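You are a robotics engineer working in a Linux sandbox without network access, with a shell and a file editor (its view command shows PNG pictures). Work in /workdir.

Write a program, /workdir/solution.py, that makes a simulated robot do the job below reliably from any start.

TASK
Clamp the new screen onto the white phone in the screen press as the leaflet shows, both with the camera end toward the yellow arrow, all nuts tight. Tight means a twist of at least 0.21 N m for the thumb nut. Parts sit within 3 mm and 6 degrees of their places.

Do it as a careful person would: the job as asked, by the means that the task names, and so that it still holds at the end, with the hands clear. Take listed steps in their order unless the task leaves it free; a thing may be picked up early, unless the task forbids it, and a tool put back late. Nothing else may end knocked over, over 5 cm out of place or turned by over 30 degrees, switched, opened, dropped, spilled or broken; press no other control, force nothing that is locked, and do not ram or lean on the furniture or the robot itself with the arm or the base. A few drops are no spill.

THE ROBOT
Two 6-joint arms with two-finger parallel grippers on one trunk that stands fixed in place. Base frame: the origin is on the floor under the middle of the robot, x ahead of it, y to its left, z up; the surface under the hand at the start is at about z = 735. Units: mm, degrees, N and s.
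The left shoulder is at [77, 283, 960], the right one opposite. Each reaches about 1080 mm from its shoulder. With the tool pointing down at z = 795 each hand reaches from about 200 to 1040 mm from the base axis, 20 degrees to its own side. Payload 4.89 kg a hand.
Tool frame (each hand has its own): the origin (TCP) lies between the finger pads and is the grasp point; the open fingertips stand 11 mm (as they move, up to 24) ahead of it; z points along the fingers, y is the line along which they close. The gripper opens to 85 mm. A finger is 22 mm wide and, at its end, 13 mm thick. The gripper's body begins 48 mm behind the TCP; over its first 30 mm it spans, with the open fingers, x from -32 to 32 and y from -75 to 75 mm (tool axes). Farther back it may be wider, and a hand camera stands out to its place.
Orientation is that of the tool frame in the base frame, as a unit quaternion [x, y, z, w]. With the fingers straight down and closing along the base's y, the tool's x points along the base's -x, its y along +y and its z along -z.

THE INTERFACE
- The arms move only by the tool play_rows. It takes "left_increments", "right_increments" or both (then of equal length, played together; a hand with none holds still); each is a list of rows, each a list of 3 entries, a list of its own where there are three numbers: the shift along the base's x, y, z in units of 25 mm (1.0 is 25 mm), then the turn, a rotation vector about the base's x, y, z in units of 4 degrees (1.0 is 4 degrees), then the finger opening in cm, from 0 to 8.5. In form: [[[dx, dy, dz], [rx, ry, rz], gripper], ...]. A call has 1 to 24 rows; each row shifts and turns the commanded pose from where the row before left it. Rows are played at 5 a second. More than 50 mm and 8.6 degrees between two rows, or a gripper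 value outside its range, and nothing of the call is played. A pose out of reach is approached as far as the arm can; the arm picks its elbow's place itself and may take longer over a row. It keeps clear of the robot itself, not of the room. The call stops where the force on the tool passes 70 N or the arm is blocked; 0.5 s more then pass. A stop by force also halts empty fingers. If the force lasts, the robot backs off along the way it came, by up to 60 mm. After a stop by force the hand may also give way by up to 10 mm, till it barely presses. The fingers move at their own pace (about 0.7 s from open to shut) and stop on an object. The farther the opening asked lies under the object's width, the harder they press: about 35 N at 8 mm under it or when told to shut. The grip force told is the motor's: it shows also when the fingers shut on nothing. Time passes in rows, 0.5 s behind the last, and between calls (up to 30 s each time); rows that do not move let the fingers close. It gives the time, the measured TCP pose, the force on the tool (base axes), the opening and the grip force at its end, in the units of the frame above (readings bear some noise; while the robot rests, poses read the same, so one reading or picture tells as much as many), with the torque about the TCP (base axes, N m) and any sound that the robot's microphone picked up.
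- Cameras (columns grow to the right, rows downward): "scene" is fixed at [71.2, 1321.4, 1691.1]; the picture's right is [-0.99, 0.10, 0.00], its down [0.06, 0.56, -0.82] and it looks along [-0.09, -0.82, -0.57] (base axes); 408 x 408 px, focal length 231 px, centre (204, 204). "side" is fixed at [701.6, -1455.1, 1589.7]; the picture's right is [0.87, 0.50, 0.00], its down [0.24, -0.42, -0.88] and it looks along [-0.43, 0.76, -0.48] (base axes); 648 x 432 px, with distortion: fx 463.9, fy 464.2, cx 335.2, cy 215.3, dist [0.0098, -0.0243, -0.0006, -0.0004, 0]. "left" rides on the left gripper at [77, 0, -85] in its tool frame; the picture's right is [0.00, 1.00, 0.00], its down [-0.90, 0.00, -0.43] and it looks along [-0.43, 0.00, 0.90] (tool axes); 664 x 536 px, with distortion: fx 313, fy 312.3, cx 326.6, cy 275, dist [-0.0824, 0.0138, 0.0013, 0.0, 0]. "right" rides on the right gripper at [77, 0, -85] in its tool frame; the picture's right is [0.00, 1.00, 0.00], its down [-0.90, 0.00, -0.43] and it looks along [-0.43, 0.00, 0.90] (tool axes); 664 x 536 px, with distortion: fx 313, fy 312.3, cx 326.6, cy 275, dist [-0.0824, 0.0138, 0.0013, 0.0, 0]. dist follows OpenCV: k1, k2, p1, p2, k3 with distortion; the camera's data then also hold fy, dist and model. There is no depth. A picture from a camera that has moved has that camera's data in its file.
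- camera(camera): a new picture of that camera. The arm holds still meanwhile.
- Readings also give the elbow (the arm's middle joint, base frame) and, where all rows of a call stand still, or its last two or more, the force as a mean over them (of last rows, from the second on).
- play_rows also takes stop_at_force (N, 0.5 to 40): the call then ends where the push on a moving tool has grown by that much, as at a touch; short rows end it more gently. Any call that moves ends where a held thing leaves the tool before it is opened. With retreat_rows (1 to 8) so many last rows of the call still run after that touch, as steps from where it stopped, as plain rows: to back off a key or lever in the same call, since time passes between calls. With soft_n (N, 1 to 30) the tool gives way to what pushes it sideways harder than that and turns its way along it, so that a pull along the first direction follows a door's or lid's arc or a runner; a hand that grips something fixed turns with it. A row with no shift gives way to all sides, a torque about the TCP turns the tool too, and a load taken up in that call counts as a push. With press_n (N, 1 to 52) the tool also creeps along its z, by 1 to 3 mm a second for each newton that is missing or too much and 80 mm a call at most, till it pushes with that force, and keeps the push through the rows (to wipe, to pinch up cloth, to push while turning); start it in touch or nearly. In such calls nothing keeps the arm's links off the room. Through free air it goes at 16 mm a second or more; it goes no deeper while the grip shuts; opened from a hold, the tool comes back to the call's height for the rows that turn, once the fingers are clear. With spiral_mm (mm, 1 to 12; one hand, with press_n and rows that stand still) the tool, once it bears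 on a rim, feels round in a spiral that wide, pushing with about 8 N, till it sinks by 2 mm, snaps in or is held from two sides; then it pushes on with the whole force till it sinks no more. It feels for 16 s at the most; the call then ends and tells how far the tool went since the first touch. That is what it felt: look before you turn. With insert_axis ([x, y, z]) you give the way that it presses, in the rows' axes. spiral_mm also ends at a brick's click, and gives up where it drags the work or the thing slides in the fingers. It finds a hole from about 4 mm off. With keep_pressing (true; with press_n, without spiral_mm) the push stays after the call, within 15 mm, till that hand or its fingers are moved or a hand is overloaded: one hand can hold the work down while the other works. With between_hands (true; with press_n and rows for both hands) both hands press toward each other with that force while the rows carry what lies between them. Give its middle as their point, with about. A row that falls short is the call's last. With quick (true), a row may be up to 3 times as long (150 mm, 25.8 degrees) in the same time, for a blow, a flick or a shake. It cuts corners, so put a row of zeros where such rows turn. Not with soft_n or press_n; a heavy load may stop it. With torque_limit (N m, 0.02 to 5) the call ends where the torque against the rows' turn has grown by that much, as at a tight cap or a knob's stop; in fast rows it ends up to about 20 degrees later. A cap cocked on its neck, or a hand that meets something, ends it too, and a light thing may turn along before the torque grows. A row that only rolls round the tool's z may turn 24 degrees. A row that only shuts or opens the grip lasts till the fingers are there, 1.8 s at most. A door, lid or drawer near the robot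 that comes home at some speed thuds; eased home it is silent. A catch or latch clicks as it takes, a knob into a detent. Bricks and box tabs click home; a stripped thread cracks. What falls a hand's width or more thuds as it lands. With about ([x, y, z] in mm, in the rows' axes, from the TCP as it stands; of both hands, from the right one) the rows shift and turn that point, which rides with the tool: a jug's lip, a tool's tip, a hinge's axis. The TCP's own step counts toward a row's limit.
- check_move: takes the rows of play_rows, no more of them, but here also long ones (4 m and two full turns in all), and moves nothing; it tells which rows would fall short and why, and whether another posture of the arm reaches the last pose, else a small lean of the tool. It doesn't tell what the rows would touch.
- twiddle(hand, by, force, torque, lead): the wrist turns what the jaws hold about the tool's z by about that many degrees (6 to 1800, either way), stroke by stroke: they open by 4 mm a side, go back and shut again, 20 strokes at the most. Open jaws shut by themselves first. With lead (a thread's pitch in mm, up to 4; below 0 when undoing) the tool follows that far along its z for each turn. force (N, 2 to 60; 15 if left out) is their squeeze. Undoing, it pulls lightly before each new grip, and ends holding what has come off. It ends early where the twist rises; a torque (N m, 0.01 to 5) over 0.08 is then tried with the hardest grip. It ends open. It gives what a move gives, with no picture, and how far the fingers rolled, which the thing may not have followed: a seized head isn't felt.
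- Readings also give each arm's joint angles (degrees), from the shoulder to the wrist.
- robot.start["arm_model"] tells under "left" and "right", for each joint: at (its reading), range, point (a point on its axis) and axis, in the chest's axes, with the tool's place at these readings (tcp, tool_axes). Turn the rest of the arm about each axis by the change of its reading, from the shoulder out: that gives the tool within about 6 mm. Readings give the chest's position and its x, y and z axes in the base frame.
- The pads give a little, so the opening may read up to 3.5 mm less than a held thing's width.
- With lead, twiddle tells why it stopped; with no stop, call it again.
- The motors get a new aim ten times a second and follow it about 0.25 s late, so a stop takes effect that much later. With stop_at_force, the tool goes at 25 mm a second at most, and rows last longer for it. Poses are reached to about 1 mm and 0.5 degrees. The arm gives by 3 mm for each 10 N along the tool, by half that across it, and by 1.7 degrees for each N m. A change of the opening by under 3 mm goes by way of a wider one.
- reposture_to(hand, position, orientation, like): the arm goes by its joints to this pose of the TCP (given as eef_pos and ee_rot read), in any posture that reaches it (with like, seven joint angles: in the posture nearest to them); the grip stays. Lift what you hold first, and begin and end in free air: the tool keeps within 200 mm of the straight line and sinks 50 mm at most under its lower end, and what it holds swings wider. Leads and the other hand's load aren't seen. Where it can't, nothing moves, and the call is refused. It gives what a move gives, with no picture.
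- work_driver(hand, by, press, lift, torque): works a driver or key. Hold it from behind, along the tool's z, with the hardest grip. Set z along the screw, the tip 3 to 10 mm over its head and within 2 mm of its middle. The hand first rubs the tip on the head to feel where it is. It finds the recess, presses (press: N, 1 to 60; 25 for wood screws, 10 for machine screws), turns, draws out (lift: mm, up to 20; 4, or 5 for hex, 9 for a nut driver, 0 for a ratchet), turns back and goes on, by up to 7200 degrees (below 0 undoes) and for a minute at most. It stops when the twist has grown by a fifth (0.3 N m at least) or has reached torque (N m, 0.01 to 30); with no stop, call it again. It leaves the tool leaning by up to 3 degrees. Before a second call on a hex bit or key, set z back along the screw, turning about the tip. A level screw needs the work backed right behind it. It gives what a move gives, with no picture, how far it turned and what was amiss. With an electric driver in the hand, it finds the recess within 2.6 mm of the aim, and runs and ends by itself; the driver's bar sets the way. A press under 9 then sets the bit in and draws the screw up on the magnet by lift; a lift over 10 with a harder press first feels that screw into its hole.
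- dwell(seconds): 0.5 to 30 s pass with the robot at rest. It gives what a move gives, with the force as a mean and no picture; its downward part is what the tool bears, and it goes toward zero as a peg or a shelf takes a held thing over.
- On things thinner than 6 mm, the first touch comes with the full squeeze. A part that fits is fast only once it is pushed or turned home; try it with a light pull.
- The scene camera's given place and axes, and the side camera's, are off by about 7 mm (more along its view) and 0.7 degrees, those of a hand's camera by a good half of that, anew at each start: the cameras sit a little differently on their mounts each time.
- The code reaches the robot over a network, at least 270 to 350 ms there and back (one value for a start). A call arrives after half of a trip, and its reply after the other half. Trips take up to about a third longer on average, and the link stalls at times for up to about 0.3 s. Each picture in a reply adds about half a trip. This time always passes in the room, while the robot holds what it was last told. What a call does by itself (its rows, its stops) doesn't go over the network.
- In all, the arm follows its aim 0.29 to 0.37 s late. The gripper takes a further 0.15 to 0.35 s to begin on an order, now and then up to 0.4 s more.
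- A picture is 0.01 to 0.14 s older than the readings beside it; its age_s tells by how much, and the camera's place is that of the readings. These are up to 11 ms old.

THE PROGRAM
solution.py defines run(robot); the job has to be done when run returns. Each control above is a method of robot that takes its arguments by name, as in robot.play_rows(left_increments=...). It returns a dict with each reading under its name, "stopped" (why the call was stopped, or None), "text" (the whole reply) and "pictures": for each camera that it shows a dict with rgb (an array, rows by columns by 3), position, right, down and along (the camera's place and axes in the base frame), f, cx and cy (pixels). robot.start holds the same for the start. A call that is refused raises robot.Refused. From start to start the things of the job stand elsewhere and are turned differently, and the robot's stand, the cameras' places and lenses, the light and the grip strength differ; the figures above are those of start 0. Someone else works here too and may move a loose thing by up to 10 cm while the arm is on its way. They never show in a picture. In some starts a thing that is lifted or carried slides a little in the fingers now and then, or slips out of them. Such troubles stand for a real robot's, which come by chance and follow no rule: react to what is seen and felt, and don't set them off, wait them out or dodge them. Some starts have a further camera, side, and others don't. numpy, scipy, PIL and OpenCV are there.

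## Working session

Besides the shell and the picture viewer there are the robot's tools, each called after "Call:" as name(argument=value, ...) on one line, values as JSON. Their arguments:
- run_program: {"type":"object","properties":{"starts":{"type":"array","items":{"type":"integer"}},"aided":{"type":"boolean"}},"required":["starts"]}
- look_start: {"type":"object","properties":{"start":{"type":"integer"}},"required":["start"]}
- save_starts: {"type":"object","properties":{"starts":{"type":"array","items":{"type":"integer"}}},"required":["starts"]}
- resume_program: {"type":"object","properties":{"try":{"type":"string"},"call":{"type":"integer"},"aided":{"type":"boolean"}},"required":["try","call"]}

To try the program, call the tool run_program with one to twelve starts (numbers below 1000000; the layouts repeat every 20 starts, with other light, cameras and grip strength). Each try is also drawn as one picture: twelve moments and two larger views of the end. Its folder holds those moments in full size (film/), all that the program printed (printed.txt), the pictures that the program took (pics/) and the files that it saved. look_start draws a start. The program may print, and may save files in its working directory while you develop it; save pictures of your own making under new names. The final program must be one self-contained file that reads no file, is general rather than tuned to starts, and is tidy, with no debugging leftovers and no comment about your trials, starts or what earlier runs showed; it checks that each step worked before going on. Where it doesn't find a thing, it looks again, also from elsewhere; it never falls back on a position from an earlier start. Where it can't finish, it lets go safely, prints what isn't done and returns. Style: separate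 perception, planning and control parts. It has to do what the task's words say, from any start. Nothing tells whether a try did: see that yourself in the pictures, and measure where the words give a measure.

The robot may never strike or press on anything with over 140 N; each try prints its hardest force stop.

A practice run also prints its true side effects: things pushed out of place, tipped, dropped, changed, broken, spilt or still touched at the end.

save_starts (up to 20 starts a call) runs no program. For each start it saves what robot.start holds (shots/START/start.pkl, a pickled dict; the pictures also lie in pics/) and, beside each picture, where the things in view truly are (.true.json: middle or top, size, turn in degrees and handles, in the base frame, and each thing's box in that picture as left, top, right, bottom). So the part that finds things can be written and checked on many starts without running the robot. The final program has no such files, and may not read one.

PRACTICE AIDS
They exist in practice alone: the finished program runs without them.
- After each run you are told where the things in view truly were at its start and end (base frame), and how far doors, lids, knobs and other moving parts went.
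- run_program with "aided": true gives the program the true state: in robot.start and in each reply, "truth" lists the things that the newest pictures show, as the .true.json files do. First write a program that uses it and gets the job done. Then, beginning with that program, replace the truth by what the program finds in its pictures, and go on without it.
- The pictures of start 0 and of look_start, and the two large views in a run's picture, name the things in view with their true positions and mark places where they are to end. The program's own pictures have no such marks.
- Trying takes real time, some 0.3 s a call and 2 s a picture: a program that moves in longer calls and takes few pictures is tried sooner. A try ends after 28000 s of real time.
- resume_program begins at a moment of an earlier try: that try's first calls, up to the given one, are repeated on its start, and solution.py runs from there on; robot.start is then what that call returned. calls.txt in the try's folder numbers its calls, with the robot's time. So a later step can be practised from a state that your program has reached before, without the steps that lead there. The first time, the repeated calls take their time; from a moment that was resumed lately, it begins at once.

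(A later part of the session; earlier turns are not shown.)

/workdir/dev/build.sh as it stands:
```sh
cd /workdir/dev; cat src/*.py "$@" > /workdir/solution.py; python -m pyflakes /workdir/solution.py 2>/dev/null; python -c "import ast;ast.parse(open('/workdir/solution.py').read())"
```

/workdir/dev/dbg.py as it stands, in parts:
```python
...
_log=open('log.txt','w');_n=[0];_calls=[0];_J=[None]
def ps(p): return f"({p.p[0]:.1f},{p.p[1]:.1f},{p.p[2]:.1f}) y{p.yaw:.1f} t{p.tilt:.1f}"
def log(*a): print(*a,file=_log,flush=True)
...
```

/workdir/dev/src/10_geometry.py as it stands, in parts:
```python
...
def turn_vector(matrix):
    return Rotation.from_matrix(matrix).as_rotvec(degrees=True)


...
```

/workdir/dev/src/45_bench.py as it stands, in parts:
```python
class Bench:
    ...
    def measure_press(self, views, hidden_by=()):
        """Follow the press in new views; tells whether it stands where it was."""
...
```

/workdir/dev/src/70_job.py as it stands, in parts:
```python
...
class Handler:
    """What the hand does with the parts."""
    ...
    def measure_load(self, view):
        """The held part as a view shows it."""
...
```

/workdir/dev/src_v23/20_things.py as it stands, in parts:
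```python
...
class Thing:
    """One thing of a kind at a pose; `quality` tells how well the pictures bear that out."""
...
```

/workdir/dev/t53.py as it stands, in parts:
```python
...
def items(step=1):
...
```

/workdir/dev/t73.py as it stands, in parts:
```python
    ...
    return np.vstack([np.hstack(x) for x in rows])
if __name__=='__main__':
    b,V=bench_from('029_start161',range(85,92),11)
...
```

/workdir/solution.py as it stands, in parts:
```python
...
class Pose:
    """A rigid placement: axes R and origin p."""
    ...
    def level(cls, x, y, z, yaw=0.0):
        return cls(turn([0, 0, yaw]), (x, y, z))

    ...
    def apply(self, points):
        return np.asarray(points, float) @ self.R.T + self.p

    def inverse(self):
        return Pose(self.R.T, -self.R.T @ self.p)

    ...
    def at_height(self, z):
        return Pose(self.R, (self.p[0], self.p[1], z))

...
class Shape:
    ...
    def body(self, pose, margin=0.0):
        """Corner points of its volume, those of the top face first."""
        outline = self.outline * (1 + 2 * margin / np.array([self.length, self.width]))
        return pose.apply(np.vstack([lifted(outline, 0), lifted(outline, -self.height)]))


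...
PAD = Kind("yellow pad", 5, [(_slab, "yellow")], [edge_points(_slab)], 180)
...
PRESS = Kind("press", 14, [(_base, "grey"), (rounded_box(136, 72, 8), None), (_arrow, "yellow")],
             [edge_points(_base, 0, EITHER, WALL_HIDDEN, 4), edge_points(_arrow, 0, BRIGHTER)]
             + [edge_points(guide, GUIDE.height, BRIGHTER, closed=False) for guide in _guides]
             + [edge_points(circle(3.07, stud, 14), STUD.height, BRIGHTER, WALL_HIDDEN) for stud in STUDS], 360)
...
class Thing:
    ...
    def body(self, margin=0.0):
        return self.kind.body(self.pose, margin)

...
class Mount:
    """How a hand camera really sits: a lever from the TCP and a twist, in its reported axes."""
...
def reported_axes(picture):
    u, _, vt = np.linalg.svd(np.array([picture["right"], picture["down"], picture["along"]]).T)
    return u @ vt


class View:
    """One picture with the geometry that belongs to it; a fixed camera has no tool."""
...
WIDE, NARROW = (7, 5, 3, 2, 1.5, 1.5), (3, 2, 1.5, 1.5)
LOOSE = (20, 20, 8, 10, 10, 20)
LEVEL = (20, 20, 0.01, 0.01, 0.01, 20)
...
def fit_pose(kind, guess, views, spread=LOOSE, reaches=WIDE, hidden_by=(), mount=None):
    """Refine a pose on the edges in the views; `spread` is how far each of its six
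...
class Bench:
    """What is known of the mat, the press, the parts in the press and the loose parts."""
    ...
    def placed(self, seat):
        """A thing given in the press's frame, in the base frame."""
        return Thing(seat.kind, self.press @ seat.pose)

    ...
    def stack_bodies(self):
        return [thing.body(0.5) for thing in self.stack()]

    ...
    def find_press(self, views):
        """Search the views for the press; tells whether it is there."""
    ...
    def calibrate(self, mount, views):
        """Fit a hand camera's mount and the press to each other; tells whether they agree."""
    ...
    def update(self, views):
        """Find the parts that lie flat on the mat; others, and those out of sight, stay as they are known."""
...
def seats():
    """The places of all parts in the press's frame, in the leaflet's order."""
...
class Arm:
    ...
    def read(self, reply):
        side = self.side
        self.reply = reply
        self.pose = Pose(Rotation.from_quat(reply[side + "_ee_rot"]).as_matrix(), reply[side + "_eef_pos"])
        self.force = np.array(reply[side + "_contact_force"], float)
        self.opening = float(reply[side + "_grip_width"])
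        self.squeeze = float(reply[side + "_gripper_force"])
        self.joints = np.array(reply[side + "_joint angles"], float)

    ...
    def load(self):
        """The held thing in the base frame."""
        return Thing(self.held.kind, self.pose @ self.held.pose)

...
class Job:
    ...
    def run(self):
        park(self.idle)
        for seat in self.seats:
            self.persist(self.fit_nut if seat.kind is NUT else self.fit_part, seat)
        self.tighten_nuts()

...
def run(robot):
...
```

View /tmp/a.png

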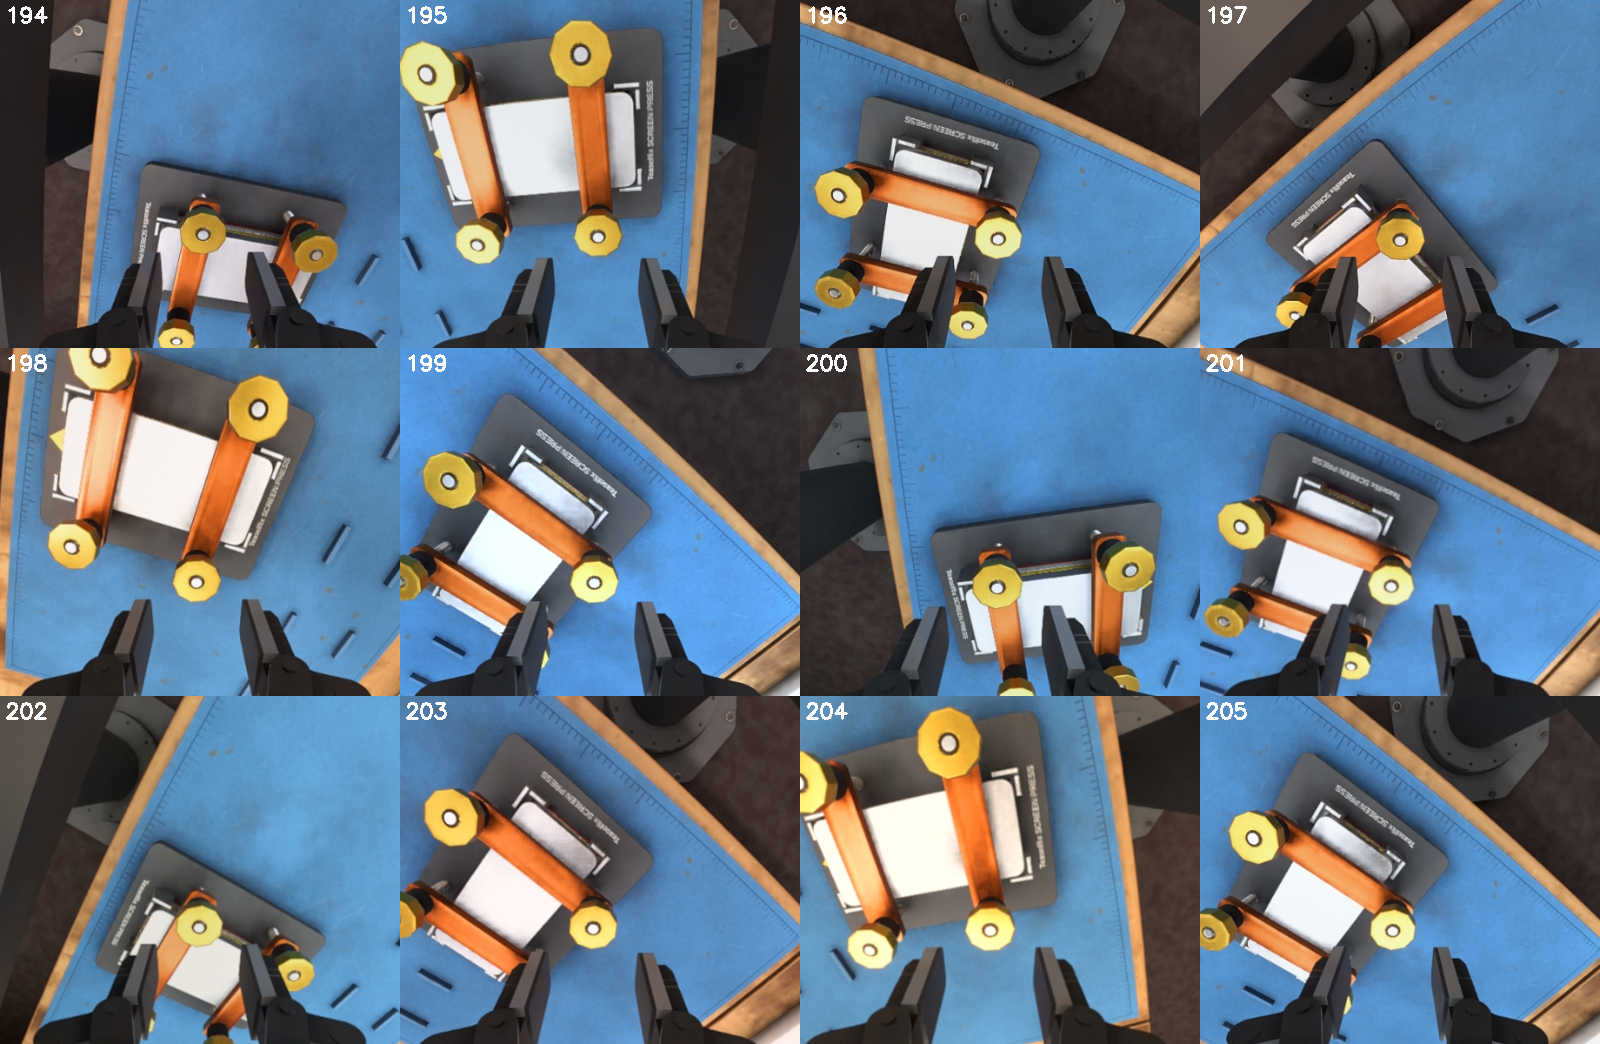

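View /workdir/runs/036_start199/film.png

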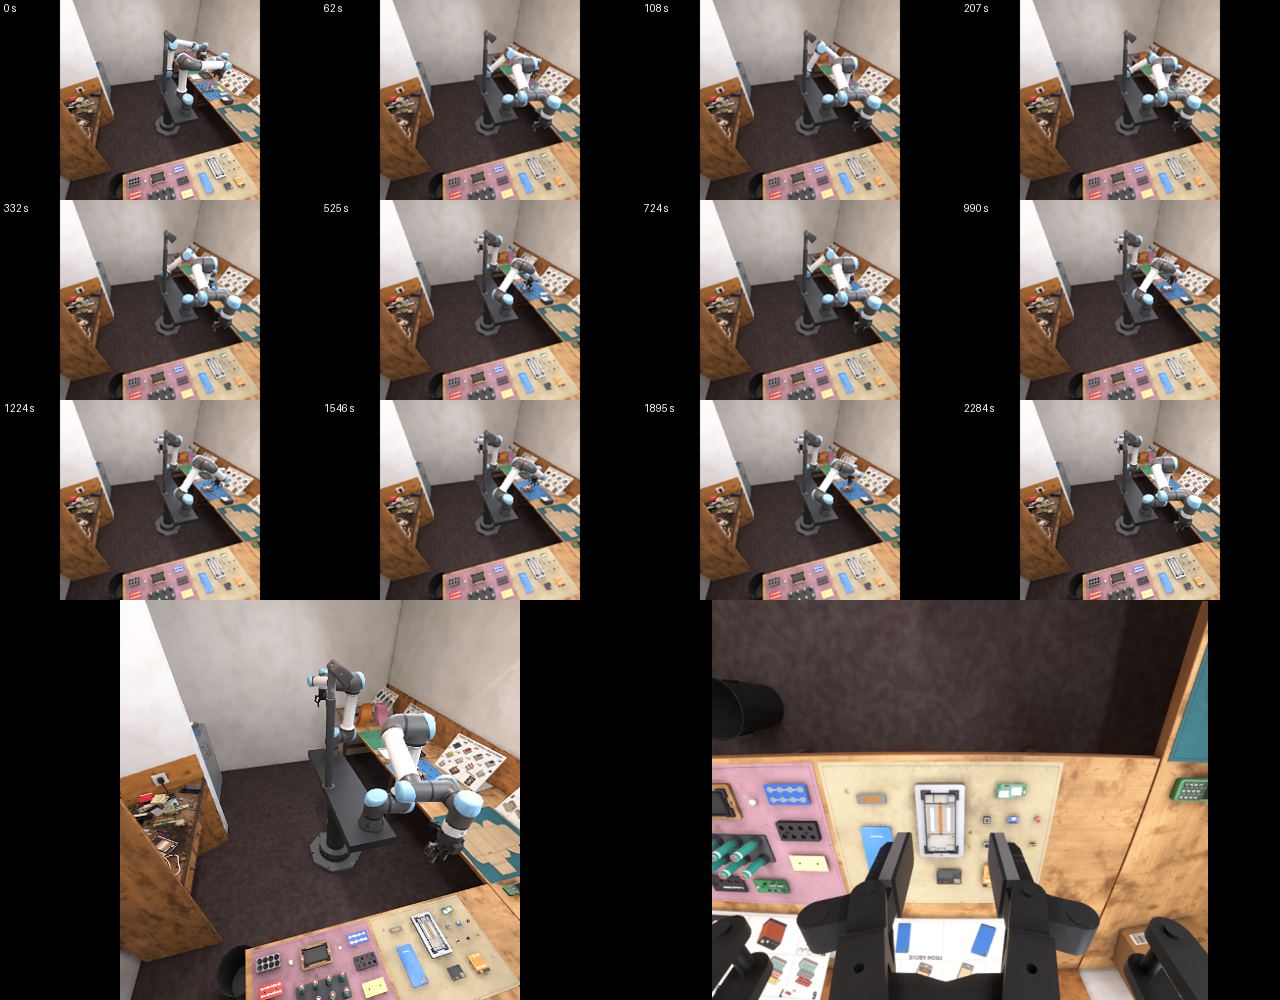

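```bash
cd /workdir; ls runs/036_start202/pics/*.png | xargs -n1 basename | tr '\n' ' ' | cut -c1-700; echo; grep -h -B4 -A3 "met something" runs/0{2,3}*/log.txt | cut -c1-200 | tail -40; python - <<'EOF'
import cv2,numpy as np
d='/workdir/runs/036_start199/pics/'
ims=[cv2.imread(d+f) for f in ['334_left.png','345_left.png','403_left.png','450_left.png']]
cv2.imwrite('/tmp/a.png',np.vstack([np.hstack(ims[:2]),np.hstack(ims[2:])]))
EOF
```

```text
000_left.png 000_right.png 000_scene.png 000_side.png 005_left.png 009_left.png 012_left.png 016_left.png 020_left.png 024_left.png 028_left.png 034_left.png 052_left.png 054_left.png 067_left.png 072_left.png 094_left.png 098_left.png 118_left.png 120_left.png 128_left.png 133_left.png 151_left.png 156_left.png 167_left.png 169_left.png 178_left.png 182_left.png 187_left.png 197_left.png 199_left.png 205_left.png 210_left.png 225_left.png 228_left.png 231_left.png 235_left.png 238_left.png 241_left.png 244_left.png 250_left.png 261_left.png 265_left.png 276_left.png 278_left.png 289_left.png 293_left.png 306_left.png 311_left.png 316_left.png 327_left.png 335_left.png 339_left.png 351_left.

  hover pic29 yellow pad (433.1,-307.0,745.8) y174.7 t4.3 h-5 tilt4 Grasp c5.3
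    glance pic29 n=12
  Grasp yellow pad (433.3,-306.9,745.9) y174.6 t4.3 q0.98 h-5 [ 0.    0.   14.96] tilt4 open70 depth4.5 cost5.3
  [  touch5 left 11.8] #141 t=260.4 (431.9,-305.9,783.1) y174.4 t4.3 F[1.1 0.9 1.6] w=70.5 g=0.3 stopped in row 3 (right hand): the force on the tool changed 
!! SETBACK #141 pic29 q[0.87, 0.98, 0.95, 0.88] the hand met something on its way down to the yellow pad
  [TAKE STOCK] #141 t=260.4 (431.9,-305.9,783.1) y174.4 t4.3 F[1.1 0.9 1.6] w=70.5 g=0.3 stopped in row 3 (right hand): the force on the tool changed 
  survey right pic36 press (368.4,-75.0,750.9) y2.9 t0.0 mount [-4.7  -4.21 -4.18 -0.35  0.03 -0.1 ] unexpl 0
      yellow (433.1,-306.9,745.9) y174.8 t4.3 q1.00; thumb  (492.6,10.9,750.9) y0.8 t1.3 q0.97; cross  (291.6,119.7,744.9) y0.2 t1.3 q0.96; cross  (322.5,74.0,744.9) y1.0 t1.4 q0.95; pressu (555.8,-26
--
  hover pic42 screen (403.2,-20.4,791.2) y-43.2 t26.1 h137 tilt26 Grasp c5.1
    glance pic42 n=11
  Grasp screen (403.2,-20.2,791.2) y-43.1 t26.2 q1.00 h137 [12.   -0.   16.55] tilt26 open66 depth2.9 cost5.1
  [  touch5 left 5.9] #215 t=446.4 (403.2,-19.9,825.3) y-42.9 t26.1 F[0.  1.8 0.2] w=66.4 g=0.1 stopped in row 2 (right hand): the force on the tool changed 
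!! SETBACK #215 pic42 q[0.5, 0.55, 0.57, 0.13] the hand met something on its way down to the screen
  [TAKE STOCK] #215 t=446.4 (403.2,-19.9,825.3) y-42.9 t26.1 F[0.  1.8 0.2] w=66.4 g=0.1 stopped in row 2 (right hand): the force on the tool changed 
  survey right pic49 press (395.1,-38.3,751.3) y-7.5 t0.0 mount [-2.88 -1.23 -8.42 -0.23  0.25  0.04] unexpl 0
      thumb  (365.1,-181.4,751.3) y2.7 t0.6 q1.00; thumb  (535.4,-94.0,751.3) y-8.3 t0.5 q1.00; pressu (399.7,-258.9,747.3) y9.3 t0.2 q1.00; yellow (603.0,-252.0,746.7) y57.2 t10.0 q1.00; screen (403.
--
  hover pic29 pressure plate (466.2,-206.3,752.1) y1.8 t11.4 h2 tilt11 Grasp c8.4
    glance pic29 n=11
  Grasp pressure plate (466.1,-206.4,752.0) y1.8 t11.4 q1.00 h2 [12.    0.   13.12] tilt11 open70 depth6.3 cost8.4
  [  touch5 left 14.6] #165 t=320.9 (478.6,-211.4,791.6) y-178.3 t11.3 F[0.7 0.1 0.1] w=69.7 g=0.1 stopped in row 3 (left hand): the force on the tool changed  
!! SETBACK #165 pic29 q[0.75, 0.9, 0.96, 1.0] the hand met something on its way down to the pressure plate
  [TAKE STOCK] #165 t=320.9 (478.6,-211.4,791.6) y-178.3 t11.3 F[0.7 0.1 0.1] w=69.7 g=0.1 stopped in row 3 (left hand): the force on the tool changed  
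  survey left pic36 press (316.3,-23.3,751.2) y1.8 t0.0 mount [-2.47  1.43  7.83  0.08  0.13 -0.17] unexpl 0
      thumb  (282.8,-149.6,751.2) y-8.4 t0.5 q1.00; pressu (435.0,-201.8,751.1) y178.5 t4.5 q1.00; thumb  (284.9,-204.4,751.2) y-11.4 t0.3 q0.99; cross  (294.0,193.0,745.2) y170.9 t0.1 q0.99; thumb  (
--
  hover pic95 thumb nut (397.3,36.2,751.2) y-109.0 t13.8 h69 tilt9 Grasp c11.1
    glance pic95 n=4
  Grasp thumb nut (395.6,33.9,750.7) y13.3 t0.1 q0.62 h85 [ 7.42  3.8  17.01] tilt15 open38 depth6.9 cost12.9
  [  touch5 left 2.2] #500 t=990.4 (399.7,36.9,784.1) y-94.7 t14.9 F[-0.3  0.2  0.5] w=38.0 g=0.1 stopped in row 1 (right hand): the force on the tool changed 
!! SETBACK #500 pic95 q[0.4, 0.35, 0.6, 0.54] the hand met something on its way down to the thumb nut
  [TAKE STOCK] #500 t=990.4 (399.7,36.9,784.1) y-94.7 t14.9 F[-0.3  0.2  0.5] w=38.0 g=0.1 stopped in row 1 (right hand): the force on the tool changed 
  silhouette thumb nut (4.3,80.5,2.6) y-106.9 t36.7 down=False q0.61 -> (395.8,39.0,753.3) y-108.3 t36.7 down=False q0.60
  survey right pic102 press (389.5,-41.4,750.7) y-1.4 t0.0 mount [ 2.01 -1.88  3.87  0.11 -1.    0.16] unexpl 0
```

View /tmp/a.png

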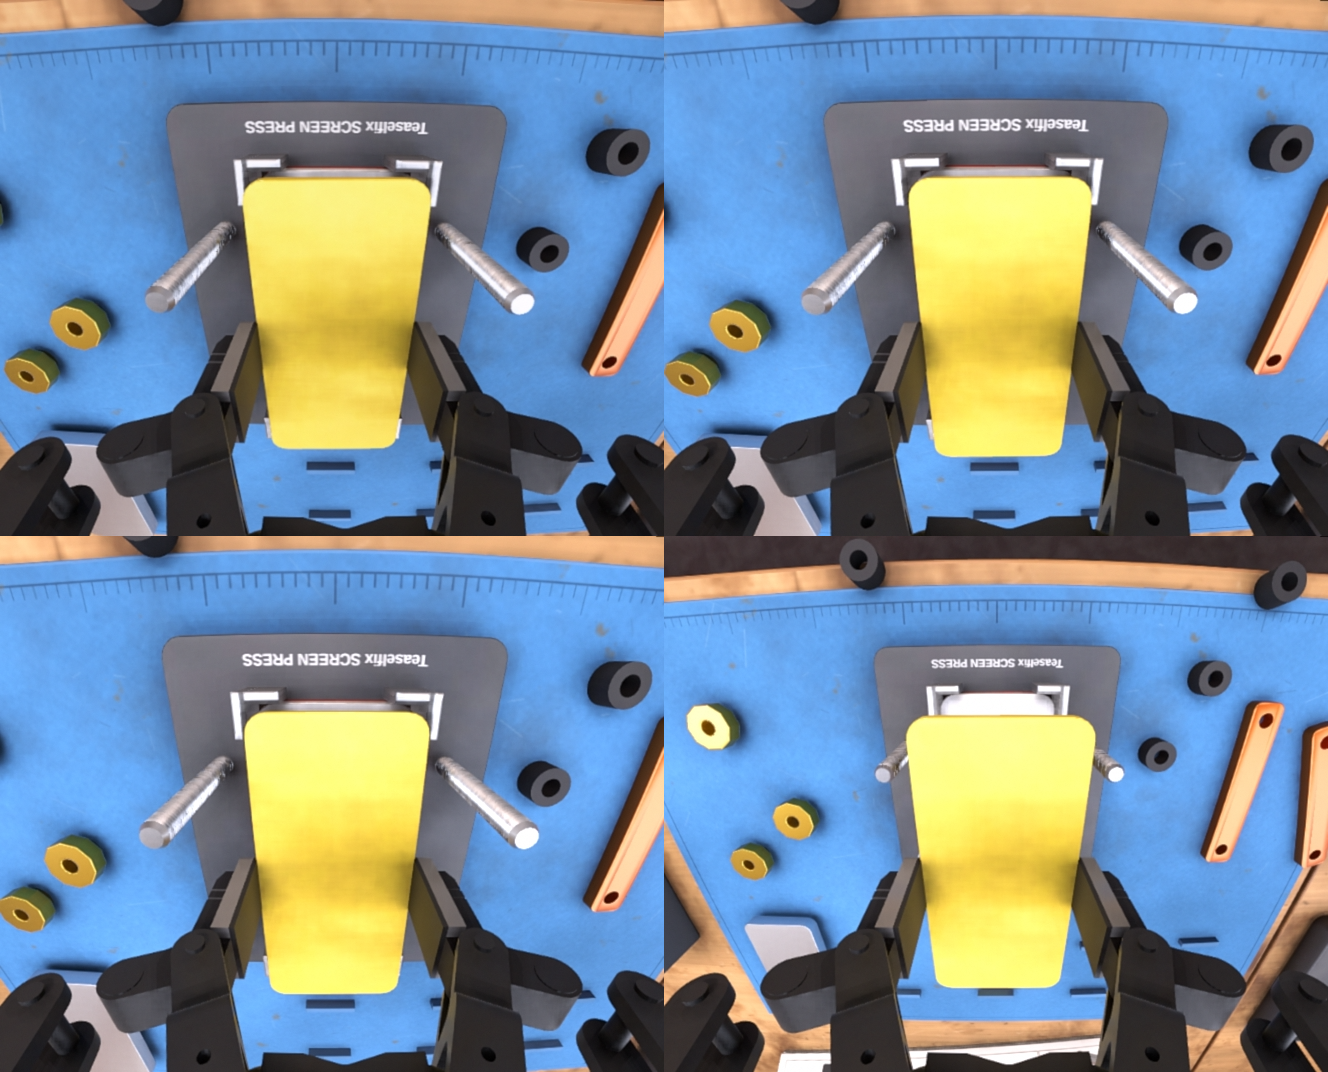

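```bash
cd /workdir; for r in 029_start179 023_start159 021_start139; do echo "== $r"; grep -E "^ARM|  survey|SETBACK|  aim pic" runs/$r/log.txt | cut -c1-150 | head -24; done; cat runs/036_start199/pics/345_left.json | head -c 900; grep -lE "^ARM" runs/0{27,29,32}*/log.txt | xargs grep -c "^ARM" | grep -v ":1$"
```

```text
== 029_start179
ARM left
  survey left pic7 press (627.1,0.1,751.5) y-0.1 t0.0 mount [-2.11 -0.6  -6.61  0.25 -0.07  0.09] unexpl 3021
!! SETBACK #33 pic8 q[0.37, 0.3, 0.32, 0.13] the fingers did not get down beside the red bed
  survey left pic15 press (627.2,-0.1,751.5) y-0.1 t0.0 mount [-2.11 -0.6  -6.61  0.25 -0.07  0.09] unexpl 2981
  aim pic19 held [-0.15  0.02 15.13] d[-0.39 -0.02 -0.1 ][-0.12  0.26  0.06] q[0.81, 0.93] dpress [-0.19 -0.14  0.  ]
  aim pic20 held [-0.25  0.28 14.98] d[-0.1  -0.26  0.15][1.42 0.42 0.08] q[0.88, 0.91] dpress [0.16 0.43 0.  ]
  aim pic25 held [-7.22  0.22 12.29] d[-0.37  0.22  1.55][-0.04 -1.61  0.27] q[0.93, 0.9] dpress [0.07 0.09 0.  ]
  aim pic26 held [-7.16  0.21 12.28] d[-0.06 -0.01  0.02][ 0.38 -0.11  0.02] q[0.85, 0.73] dpress [0.11 0.12 0.  ]
  survey left pic34 press (627.3,0.1,751.5) y-0.1 t0.0 mount [-2.11 -0.6  -6.61  0.25 -0.07  0.09] unexpl 0
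ARM right
  survey right pic41 press (627.3,0.3,750.7) y0.0 t0.0 mount [ 1.96  0.52 -1.03 -0.    0.01  0.38] unexpl 0
  aim pic45 held [ 0.24  0.53 12.29] d[-0.06  0.38 -0.11][-0.23 -0.03 -0.04] q[0.99, 0.89] dpress [0.7  1.22 0.  ]
  aim pic46 held [ 0.29  0.54 12.31] d[-0.04  0.01 -0.01][-0.07  0.02  0.  ] q[1.0, 0.84] dpress [-0.74 -1.14  0.  ]
ARM left
  survey left pic55 press (627.3,0.1,750.7) y-0.1 t0.0 mount [-2.11 -0.6  -6.61  0.25 -0.07  0.09] unexpl 0
  aim pic57 held [-0.    0.14 14.46] d[ 0.34 -0.14  0.64][-0.07  0.89  0.  ] q[0.99, 0.78] dpress [-0.07 -0.2   0.  ]
  aim pic58 held [-0.6   0.13 14.51] d[-0.6   0.01 -0.07][-0.13 -0.32 -0.  ] q[0.94, 0.73] dpress [-0.02  0.26  0.  ]
ARM right
  survey right pic66 press (627.2,0.4,750.7) y0.0 t0.0 mount [ 1.96  0.52 -1.03 -0.    0.01  0.38] unexpl 0
  aim pic68 held [-0.32  0.47 12.35] d[ 0.35  0.47 -0.94][-0.17 -0.43 -0.07] q[0.92, 0.89] dpress [ 0.19  0.3  -0.  ]
  aim pic69 held [-0.26  0.5  12.16] d[-0.06  0.04  0.19][ 0.11  0.06 -0.02] q[0.93, 0.87] dpress [ 0.02 -0.06  0.  ]
  aim pic72 held [ 0.26  0.46 17.74] d[ 0.01  0.46 -0.03][-0.06 -0.14  0.19] q[0.97, 0.94] dpress [-0.11 -0.72  0.  ]
  aim pic75 held [-0.4   0.43 17.62] d[ 0.19  0.43 -0.11][ 0.74 -0.04 -0.05] q[0.97, 0.96] dpress [ 0.08 -0.07  0.  ]
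  aim pic78 held [-0.09  0.47 14.22] d[ 0.03  0.56 -0.31][ 0.07  0.16 -0.  ] q[0.89, 0.95] dpress [-0.27  0.41  0.  ]
== 023_start159
ARM right
  survey right pic7 press (626.7,0.4,750.8) y0.0 t0.0 mount [-2.04  1.28 -2.86 -0.27  0.27 -0.12] unexpl 3010
ARM left
  survey left pic14 press (626.7,0.4,750.6) y-0.0 t0.0 mount [ 1.17  1.71 -1.47  0.19 -0.25  0.21] unexpl 2967
!! SETBACK #59 pic15 q[0.35, 0.33, 0.32, 0.18] the fingers did not get down beside the red bed
  survey left pic22 press (626.8,0.5,750.6) y-0.1 t0.0 mount [ 1.17  1.71 -1.47  0.19 -0.25  0.21] unexpl 3026
  aim pic26 held [ 0.11  0.13 16.24] d[ 0.16 -0.13 -0.18][-0.55  0.59  0.09] q[1.0, 0.89] dpress [0.5  0.08 0.  ]
  aim pic27 held [ 0.14  0.2  16.27] d[ 0.02 -0.07 -0.03][ 0.4  -0.   -0.01] q[0.99, 0.83] dpress [-0.34 -0.07 -0.  ]
  aim pic32 held [-8.56  0.16 13.26] d[0.24 0.16 1.08][ 0.33 -1.14 -0.4 ] q[0.96, 0.91] dpress [ 0.03 -0.06  0.  ]
  aim pic33 held [-8.55  0.16 13.26] d[-0.02  0.01 -0.  ][-0.   -0.07  0.11] q[0.92, 0.77] dpress [-0.03 -0.13  0.  ]
  survey left pic41 press (626.8,0.5,750.6) y-0.0 t0.0 mount [ 1.17  1.71 -1.47  0.19 -0.25  0.21] unexpl 0
ARM right
  survey right pic48 press (626.6,0.5,750.6) y-0.0 t0.0 mount [-2.04  1.28 -2.86 -0.27  0.27 -0.12] unexpl 0
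  aim pic52 held [-0.01  0.54 12.48] d[0.15 0.35 0.18][-0.88 -0.06  0.3 ] q[1.0, 0.91] dpress [0.58 0.21 0.  ]
  aim pic53 held [ 0.03  0.56 12.43] d[-0.04  0.01  0.06][ 0.13 -0.03 -0.01] q[1.0, 0.81] dpress [-0.26  0.06  0.  ]
  aim pic57 held [ 0.89  0.48 15.6 ] d[-0.82  0.48 -0.18][-0.44 -0.56 -0.02] q[0.98, 0.85] dpress [ 0.12 -0.15  0.  ]
  aim pic58 held [ 0.88  0.49 15.58] d[0.01 0.01 0.02][0.07 0.   0.07] q[0.95, 0.84] dpress [-0.15  0.06  0.  ]
  aim pic61 held [-1.02  0.51 10.75] d[ 0.16  0.51 -0.22][ 0.08 -0.5  -0.16] q[0.94, 0.89] dpress [-0.21  0.33  0.  ]
  aim pic62 held [-0.97  0.47 10.62] d[-0.05 -0.04  0.13][ 0.02  0.07 -0.04] q[0.95, 0.75] dpress [ 0.28 -0.34  0.  ]
  aim pic65 held [-0.15  0.43 17.34] d[0.24 0.43 0.19][-0.61  0.46  0.44] q[0.98, 0.86] dpress [-0.29 -0.17  0.  ]
  aim pic68 held [-0.51  0.44 16.98] d[0.31 0.44 0.04][-0.77  0.07 -0.11] q[0.99, 0.99] dpress [ 0.24 -0.05  0.  ]
  aim pic71 held [ 0.03  0.48 13.11] d[-0.04  0.53 -0.28][-0.02  0.39  0.  ] q[0.89, 0.94] dpress [-0.22  0.14  0.  ]
  aim pic74 held [-0.21  0.53 12.99] d[-0.02  0.59 -0.16][0.02 0.3  0.  ] q[0.92, 1.0] dpress [0.46 0.48 0.  ]
  aim pic77 held [-0.97  0.49 13.84] d[ 0.7   0.49 -0.49][-0.02  0.31  0.  ] q[0.89, 0.88] dpress [-0.5  -0.56  0.  ]
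== 021_start139
ARM right
  survey right pic7 press (627.0,0.4,750.9) y-0.0 t0.0 mount [ 1.09  1.74 -5.22 -0.1   0.25 -0.77] unexpl 2922
ARM left
  survey left pic14 press (627.1,0.4,750.8) y-0.0 t0.0 mount [ 7.78 -0.2  -0.77 -0.07  0.28 -0.19] unexpl 3057
!! SETBACK #58 pic15 q[0.09, 0.23, 0.11, 0.09] the fingers did not get down beside the red bed
  survey left pic22 press (627.0,0.3,750.8) y-0.0 t0.0 mount [ 7.78 -0.2  -0.77 -0.07  0.28 -0.19] unexpl 3030
  aim pic26 held [-0.57 -0.07 17.17] d[-0.52  0.07 -1.35][-1.17  0.73 -0.15] q[0.94, 0.9] dpress [ 0.16 -0.05  0.  ]
  aim pic27 held [-0.5   0.1  17.28] d[ 0.07 -0.17 -0.12][0.76 0.02 0.13] q[0.9, 0.76] dpress [-0.11  0.32 -0.  ]
  aim pic32 held [-12.57   0.19  13.07] d[0.87 0.19 1.29][-0.08 -1.64 -0.01] q[0.97, 0.9] dpress [-0.22  0.14  0.  ]
  aim pic33 held [-12.51   0.19  13.06] d[-0.05 -0.    0.01][-0.07  0.19 -0.01] q[0.96, 0.73] dpress [ 0.19 -0.11  0.  ]
  survey left pic41 press (627.1,0.4,750.8) y-0.0 t0.0 mount [ 7.78 -0.2  -0.77 -0.07  0.28 -0.19] unexpl 0
ARM right
  survey right pic48 press (627.1,0.4,750.8) y-0.1 t0.0 mount [ 1.09  1.74 -5.22 -0.1   0.25 -0.77] unexpl 0
  aim pic52 held [-0.04  0.18 12.28] d[-0.48  0.03 -0.15][-0.15  0.33  0.15] q[1.0, 0.92] dpress [0.19 0.01 0.  ]
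  aim pic53 held [ 0.03  0.21 12.21] d[-0.06  0.01  0.07][-0.03  0.01 -0.02] q[1.0, 0.86] dpress [-0.01  0.    0.  ]
ARM left
!! SETBACK #253 pic55 q[0.86, 1.0, 0.9, 1.0] the left arm fell short of its goal
  survey left pic62 press (627.1,0.4,750.8) y-0.0 t0.0 mount [ 7.78 -0.2  -0.77 -0.07  0.28 -0.19] unexpl 0
  aim pic64 held [-0.06  0.15 15.59] d[ 0.28 -0.15 -0.24][-0.06  0.32 -0.15] q[1.0, 0.88] dpress [ 0.15 -0.21  0.  ]
  aim pic65 held [-0.57  0.1  15.64] d[-0.51  0.05 -0.05][ 0.14 -0.39 -0.07] q[0.93, 0.83] dpress [0.01 0.18 0.  ]
ARM right
  survey right pic73 press (626.9,0.5,750.8) y-0.0 t0.0 mount [ 1.09  1.74 -5.22 -0.1   0.25 -0.77] unexpl 0
  aim pic75 held [-0.47  0.17  9.8 ] d[ 0.25  0.17 -0.26][-0.6  -0.5  -0.06] q[0.93, 0.89] dpress [0.04 0.4  0.  ]
  aim pic76 held [-0.42  0.16  9.69] d[-0.05 -0.01  0.11][0.12 0.15 0.08] q[0.9, 0.87] dpress [ 0.12 -0.44  0.  ]
{"position": [551.6, 2.1, 880.9], "right": [0.0046, 1.0, -0.0005], "down": [0.9028, -0.0039, 0.4299], "along": [0.4299, -0.0025, -0.9028], "f": 313.0, "cx": 326.6, "cy": 275.0, "fy": 312.3, "dist": [-0.0824, 0.0138, 0.0013, 0.0, 0], "model": "radial", "age_s": 0.035}runs/029_start170/log.txt:2
runs/029_start179/log.txt:4
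```

Call:
save_starts(starts=[199,202])

```text
shots/199: start.pkl, pics/000_scene.true.json, pics/000_right.true.json, pics/000_left.true.json, pics/000_side.true.json
shots/202: start.pkl, pics/000_scene.true.json, pics/000_right.true.json, pics/000_left.true.json, pics/000_side.true.json
```

```bash
cd /workdir/dev; cat > t75.py <<'EOF'
import sys,json,pickle,glob,importlib.util,cv2,numpy as np
sp=importlib.util.spec_from_file_location('s',sys.argv[1] if len(sys.argv)>1 and sys.argv[1].endswith('.py') else '/workdir/solution.py');S=importlib.util.module_from_spec(sp);sp.loader.exec_module(S)
globals().update({k:v for k,v in vars(S).items() if not k.startswith('__')})
np.set_printoptions(precision=2,suppress=True,linewidth=170)
def ps(p): return f"({p.p[0]:.1f},{p.p[1]:.1f},{p.p[2]:.1f}) y{p.yaw:.1f} t{p.tilt:.1f}"
class Rec:
    def __init__(s,run):
        s.d=f'/workdir/runs/{run}/pics/';s.mounts={};s.off={}
        for side in ('left','right'):
            p=s.pic(f'000_{side}');cam=Pose(reported_axes(p),p['position'])
            R=np.array([[0,1,0],[-.9,0,-.43],[-.43,0,.9]]).T;u,_,vt=np.linalg.svd(R)
            st=pickle.load(open(f'/workdir/shots/{run.split("start")[1]}/start.pkl','rb'))
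            tool=Pose(Rotation.from_quat(st[side+'_ee_rot']).as_matrix(),st[side+'_eef_pos'])
            s.off[side]=cam.inverse()@tool;s.mounts[side]=Mount(p,tool)
    def pic(s,n):
        p=json.load(open(s.d+n+'.json'));p['rgb']=cv2.imread(s.d+n+'.png')[...,::-1];return p
    def view(s,n,opening=85):
        side=n.split('_')[1];p=s.pic(n);return View(p,Pose(reported_axes(p),p['position'])@s.off[side],opening,s.mounts[side])
if __name__=='__main__':
    r=Rec('036_start199');b=Bench(Pose.level(690,0,737))
    for side,ns in (('left',[5,9,13,16,20,24,28]),('right',[208,211,215,218,221,224,228])):
        vs=[r.view(f'{n:03d}_{side}') for n in ns]
        print(b.find_press(vs[:4]),b.calibrate(r.mounts[side],vs),ps(b.press),r.mounts[side].values-r.mounts[side].nominal, fit_pose(PRESS,b.press,vs,LEVEL,NARROW).quality)
        if side=='left': zl=b.press.p[2]
        else: b.mounted=seats()[:3]
        b.mounted=seats()[:2]
    b.mounted=seats()[:3];zr=b.press.p[2]
    for n in (332,334,345,392,394,403,450,453):
        v=r.view(f'{n}_left',58);seat=b.placed(seats()[3])
        held=fit_pose(PAD,Pose(b.press.R,v.tool.apply([0,0,15])),[v],LOOSE,(16,11)+WIDE)
        out=[]
        for z in (zl,zr):
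            f=fit_pose(PRESS,b.press.at_height(z),[v],LEVEL,NARROW,[held.body(1)]+b.stack_bodies());out.append(f'{f.quality:.2f} {ps(f.pose)}')
        print(n,ps(v.tool),f'held {held.quality:.2f} {ps(held.pose)}',out)
EOF
python t75.py
```

```text
True True (627.1,1.0,750.2) y-0.0 t0.0 [-3.3  -1.53  4.85 -0.27  0.17 -0.03] 0.9635555555555556
True True (626.7,1.2,750.2) y-0.0 t0.0 [ 2.49  0.74  3.6   0.05  0.31 -0.3 ] 0.9635555555555556
332 (627.9,-0.8,850.3) y179.8 t0.2 held 1.00 (627.8,0.1,833.9) y-0.1 t0.3 ['0.92 (627.3,1.1,750.2) y-0.0 t0.0', '0.92 (627.3,1.1,750.2) y-0.0 t0.0']
334 (627.2,0.2,798.2) y-179.8 t0.3 held 0.85 (624.5,1.2,782.4) y0.7 t1.2 ['0.84 (627.1,1.1,750.2) y-0.1 t0.0', '0.85 (627.2,1.1,750.2) y-0.1 t0.0']
345 (628.0,1.0,797.0) y179.8 t0.1 held 0.94 (628.3,1.9,780.8) y-0.0 t3.5 ['0.85 (627.5,1.0,750.2) y0.0 t0.0', '0.87 (627.5,1.0,750.2) y0.0 t0.0']
392 (628.0,0.1,848.4) y179.8 t0.2 held 0.98 (627.3,1.0,833.1) y-0.2 t0.1 ['0.92 (627.5,1.0,750.2) y0.0 t0.0', '0.92 (627.5,1.0,750.2) y0.0 t0.0']
394 (625.8,-1.3,795.7) y-179.7 t0.2 held 0.87 (624.4,-0.4,780.5) y0.4 t0.8 ['0.76 (627.1,0.9,750.2) y-0.0 t0.0', '0.77 (627.1,0.9,750.2) y-0.0 t0.0']
403 (628.4,0.2,796.5) y-179.8 t0.3 held 0.96 (628.0,1.1,781.3) y0.2 t3.3 ['0.90 (627.1,1.0,750.2) y0.0 t0.0', '0.89 (627.1,1.1,750.2) y0.0 t0.0']
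450 (626.8,-0.0,848.7) y179.7 t0.3 held 0.98 (627.2,0.8,833.1) y-0.1 t0.9 ['0.90 (627.4,1.3,750.2) y-0.0 t0.0', '0.90 (627.4,1.3,750.2) y-0.0 t0.0']
453 (628.0,0.5,796.2) y-179.9 t0.1 held 0.95 (628.9,1.4,780.5) y0.2 t0.4 ['0.80 (627.2,1.1,750.2) y0.0 t0.0', '0.81 (627.2,1.1,750.2) y0.0 t0.0']
```

```bash
cd /workdir/dev; cat > t76.py <<'EOF'
from t75 import *
import os
rows=[]
for d in sorted(glob.glob('/workdir/runs/032_start1[678]*')+glob.glob('/workdir/runs/029_start17[09]')+glob.glob('/workdir/runs/023_start159')+glob.glob('/workdir/runs/021_start139')):
    L={'left':[],'right':[]}
    for f in sorted(glob.glob(d+'/v*.pkl')):
        o=pickle.load(open(f,'rb'));side=list(o['pictures'])[0];p=o['pictures'][side]
        ax=reported_axes(p);L[side].append((f[-7:-4],ax.T@(np.array(p['position'])-o[side+'_eef_pos']),ax,o['text'][:200]))
    for side,l in L.items():
        if not l: continue
        lv=np.array([x[1] for x in l]);dev=lv-np.median(lv,axis=0);n=np.linalg.norm(dev,axis=1)
        print(d[-12:],side,len(l),f'med {np.median(n):.2f} p90 {np.percentile(n,90):.2f}',[(l[i][0],(l[i][2]@dev[i]).round(1).tolist()) for i in np.argsort(-n)[:3] if n[i]>.5])
print(l[-1][3] if l else L['left'][-1][3])
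EOF
python t76.py; sed -n '325,350p' ../runs/036_start199/calls.txt | tr '\n' ';'
```

```text
021_start139 left 45 med 0.35 p90 0.78 [('031', [-0.8, 0.7, -0.2]), ('060', [-0.7, 0.7, 0.0]), ('039', [-0.8, 0.6, -0.2])]
021_start139 right 70 med 0.40 p90 0.79 [('005', [-0.8, 0.7, 0.0]), ('071', [-0.6, 0.7, 0.0]), ('080', [0.0, 0.9, -0.0])]
023_start159 left 34 med 0.39 p90 0.97 [('031', [0.3, -1.2, -0.1]), ('041', [-1.0, -0.3, 0.4]), ('022', [-0.9, -0.7, 0.2])]
023_start159 right 67 med 0.37 p90 0.96 [('005', [0.6, -1.0, 0.1]), ('046', [0.8, -0.8, 0.4]), ('056', [-0.7, -0.6, -0.5])]
029_start170 left 33 med 0.38 p90 1.02 [('014', [1.3, -0.4, 0.1]), ('013', [1.0, -0.6, -0.2]), ('015', [1.0, -0.4, 0.1])]
029_start170 right 65 med 0.39 p90 0.84 [('053', [1.2, 0.2, -0.2]), ('076', [1.0, 0.6, 0.0]), ('048', [0.7, -0.7, -0.0])]
029_start179 left 45 med 0.44 p90 1.41 [('055', [1.2, -1.0, -0.5]), ('005', [0.6, 1.3, -0.6]), ('007', [1.0, -1.1, -0.3])]
029_start179 right 71 med 0.44 p90 1.21 [('064', [1.0, 1.0, -0.5]), ('094', [0.6, 1.1, -0.5]), ('076', [1.1, -0.8, -0.3])]
032_start167 right 93 med 0.52 p90 0.94 [('005', [1.0, 1.3, 0.0]), ('020', [0.8, 1.4, -0.1]), ('038', [1.5, -0.3, -0.3])]
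032_start168 left 103 med 0.68 p90 1.20 [('007', [-0.9, 1.4, 0.4]), ('035', [-1.3, 0.6, -0.2]), ('013', [-1.4, 0.3, -0.1])]
032_start169 left 84 med 0.58 p90 1.07 [('057', [0.2, 1.5, 0.1]), ('072', [0.2, 1.4, -0.1]), ('068', [0.3, 1.4, -0.0])]
032_start172 right 86 med 0.44 p90 0.77 [('013', [-0.4, 1.2, -0.1]), ('064', [-0.9, 0.7, 0.3]), ('053', [0.5, 1.0, 0.2])]
032_start174 left 91 med 0.59 p90 1.01 [('019', [-0.3, -1.5, -0.3]), ('069', [0.9, -1.0, -0.1]), ('075', [0.8, -1.0, -0.3])]
032_start175 right 83 med 0.53 p90 0.93 [('015', [-0.9, -1.3, 0.3]), ('017', [-0.4, -1.4, 0.1]), ('013', [-0.9, -1.0, 0.1])]
032_start176 right 119 med 0.45 p90 0.89 [('013', [0.9, 0.9, 0.4]), ('015', [0.9, 0.9, 0.0]), ('014', [0.8, 0.8, 0.1])]
032_start177 right 88 med 0.58 p90 0.96 [('067', [1.3, 0.9, 0.0]), ('039', [1.4, 0.5, 0.1]), ('078', [1.2, 0.7, -0.1])]
032_start180 right 76 med 0.43 p90 1.08 [('057', [-1.2, -0.7, 0.2]), ('066', [-1.4, -0.2, -0.2]), ('036', [-0.5, 1.2, -0.2])]
032_start181 right 94 med 0.40 p90 0.94 [('042', [-0.6, 1.1, -0.1]), ('039', [-0.3, 1.2, 0.1]), ('084', [-0.9, -0.6, -0.2])]
taken
325 686.8 s check_move;326 690.6 s play_rows;327 690.9 s camera;328 691.4 s check_move;329 696.1 s play_rows;330 696.5 s camera;331 697.0 s check_move;332 701.7 s play_rows;333 702.0 s camera;334 706.7 s check_move;335 707.0 s check_move;336 713.1 s play_rows;337 714.9 s play_rows;338 715.2 s camera;339 716.8 s check_move;340 718.2 s play_rows;341 724.1 s play_rows;342 725.6 s play_rows;343 727.9 s play_rows;344 730.1 s play_rows;345 731.8 s play_rows;346 732.5 s check_move;347 736.5 s play_rows;348 737.0 s camera;349 739.5 s play_rows;350 740.2 s camera;
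```

```bash
cd /workdir/dev; cat > t77.py <<'EOF'
from t75 import *
r=Rec('036_start199');b=Bench(Pose.level(690,0,737))
pics=sorted(f.split('/')[-1][:-4] for f in glob.glob(r.d+'*.png') if '000_' not in f)
calls=[l.split() for l in open('/workdir/runs/036_start199/calls.txt')];cams=[i for i,c in enumerate(calls) if c[-1]=='camera']
m=dict(zip(pics,cams));print(len(pics),len(cams))
for a,z in (('332_left','357_left'),('392_left','415_left'),('450_left','459_left')):
    print(a,' '.join(f"{c[-1][:4]}:{float(c[1])-float(calls[i-1][1]):.1f}" for i,c in enumerate(calls) if m[a]<=i<=m[z]))
for side,ns in (('left',[5,9,13,16,20,24,28]),('right',[208,211,215,218,221,224,228])):
    vs=[r.view(f'{n:03d}_{side}') for n in ns];b.find_press(vs[:4]);b.calibrate(r.mounts[side],vs);b.mounted=seats()[:2]
b.mounted=seats()[:3]
class A:
    def load(s): return Thing(PAD,s.pose@s.held.pose)
arm=A();h=Handler(arm,b)
for chain in ((332,334,345),(392,394,403),(450,453)):
    arm.held=None
    for n in chain:
        v=r.view(f'{n}_left',57);arm.pose=v.tool
        if arm.held is None: arm.held=Thing(PAD,v.tool.inverse()@fit_pose(PAD,Pose(b.press.R,v.tool.apply([0,0,15])),[v],LOOSE,(16,11)+WIDE).pose)
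        seen=h.measure_load(v);arm.held=Thing(PAD,arm.pose.inverse()@seen.pose)
        f=fit_pose(PRESS,b.press,[v],LEVEL,NARROW,[seen.body(1)]+b.stack_bodies())
        ok=b.measure_press([v],[seen.body(1)])
        print(n,ps(v.tool),f'held {seen.quality:.2f}',arm.held.pose.p,turn_vector(b.press.R.T@seen.pose.R),ok,f'{f.quality:.2f}',ps(b.press))
EOF
python t77.py
```

```text
139 139
332_left came:0.4 play:2.5 came:0.4 play:2.0 play:1.5 play:1.4 play:1.5 play:1.4 play:1.6 play:2.5 play:1.9 play:1.7 play:1.7 came:0.3 play:2.4 chec:1.0 play:4.0 play:4.8 play:2.5 play:1.4 play:2.0 play:2.4 chec:0.4 play:5.3 came:0.6
392_left came:0.5 play:2.5 came:0.7 play:1.9 play:1.5 play:1.5 play:1.5 play:2.8 play:1.7 play:1.6 play:1.7 came:0.4 play:2.5 chec:1.1 play:4.1 play:4.9 play:2.5 play:1.4 play:2.1 play:2.3 chec:0.5 play:3.9 came:0.3
450_left came:0.4 play:2.6 came:0.4 play:2.0 play:1.5 play:2.7 play:2.5 play:2.3 came:0.3
332 (627.9,-0.8,850.3) y179.8 t0.2 held 1.00 [ 0.14  0.89 16.37] [-0.05 -0.33 -0.11] True 0.93 (627.3,1.1,750.2) y-0.0 t0.0
334 (627.2,0.2,798.2) y-179.8 t0.3 held 0.99 [ 0.19  0.86 16.42] [-0.36 -0.09  0.27] True 0.83 (627.3,1.2,750.2) y0.1 t0.0
345 (628.0,1.0,797.0) y179.8 t0.1 held 0.93 [-0.28  0.89 16.25] [-0.53 -3.49 -0.05] True 0.86 (627.5,1.0,750.2) y0.0 t0.0
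392 (628.0,0.1,848.4) y179.8 t0.2 held 0.98 [ 0.64  0.83 15.38] [ 0.11 -0.03 -0.25] True 0.92 (627.5,1.0,750.2) y0.0 t0.0
394 (625.8,-1.3,795.7) y-179.7 t0.2 held 0.93 [ 0.62  0.83 15.38] [ 0.02 -0.43  0.24] True 0.83 (627.6,0.9,750.2) y-0.0 t0.0
403 (628.4,0.2,796.5) y-179.8 t0.3 held 0.96 [ 0.33  0.89 15.19] [ 0.   -3.35  0.17] True 0.90 (627.1,1.0,750.2) y0.0 t0.0
450 (626.8,-0.0,848.7) y179.7 t0.3 held 0.98 [-0.29  0.88 15.54] [ 0.04 -0.87 -0.1 ] True 0.91 (627.4,1.3,750.2) y-0.0 t0.0
453 (628.0,0.5,796.2) y-179.9 t0.1 held 0.95 [-0.9   0.87 15.7 ] [ 0.11 -0.33  0.2 ] True 0.81 (627.2,1.1,750.2) y0.0 t0.0
```

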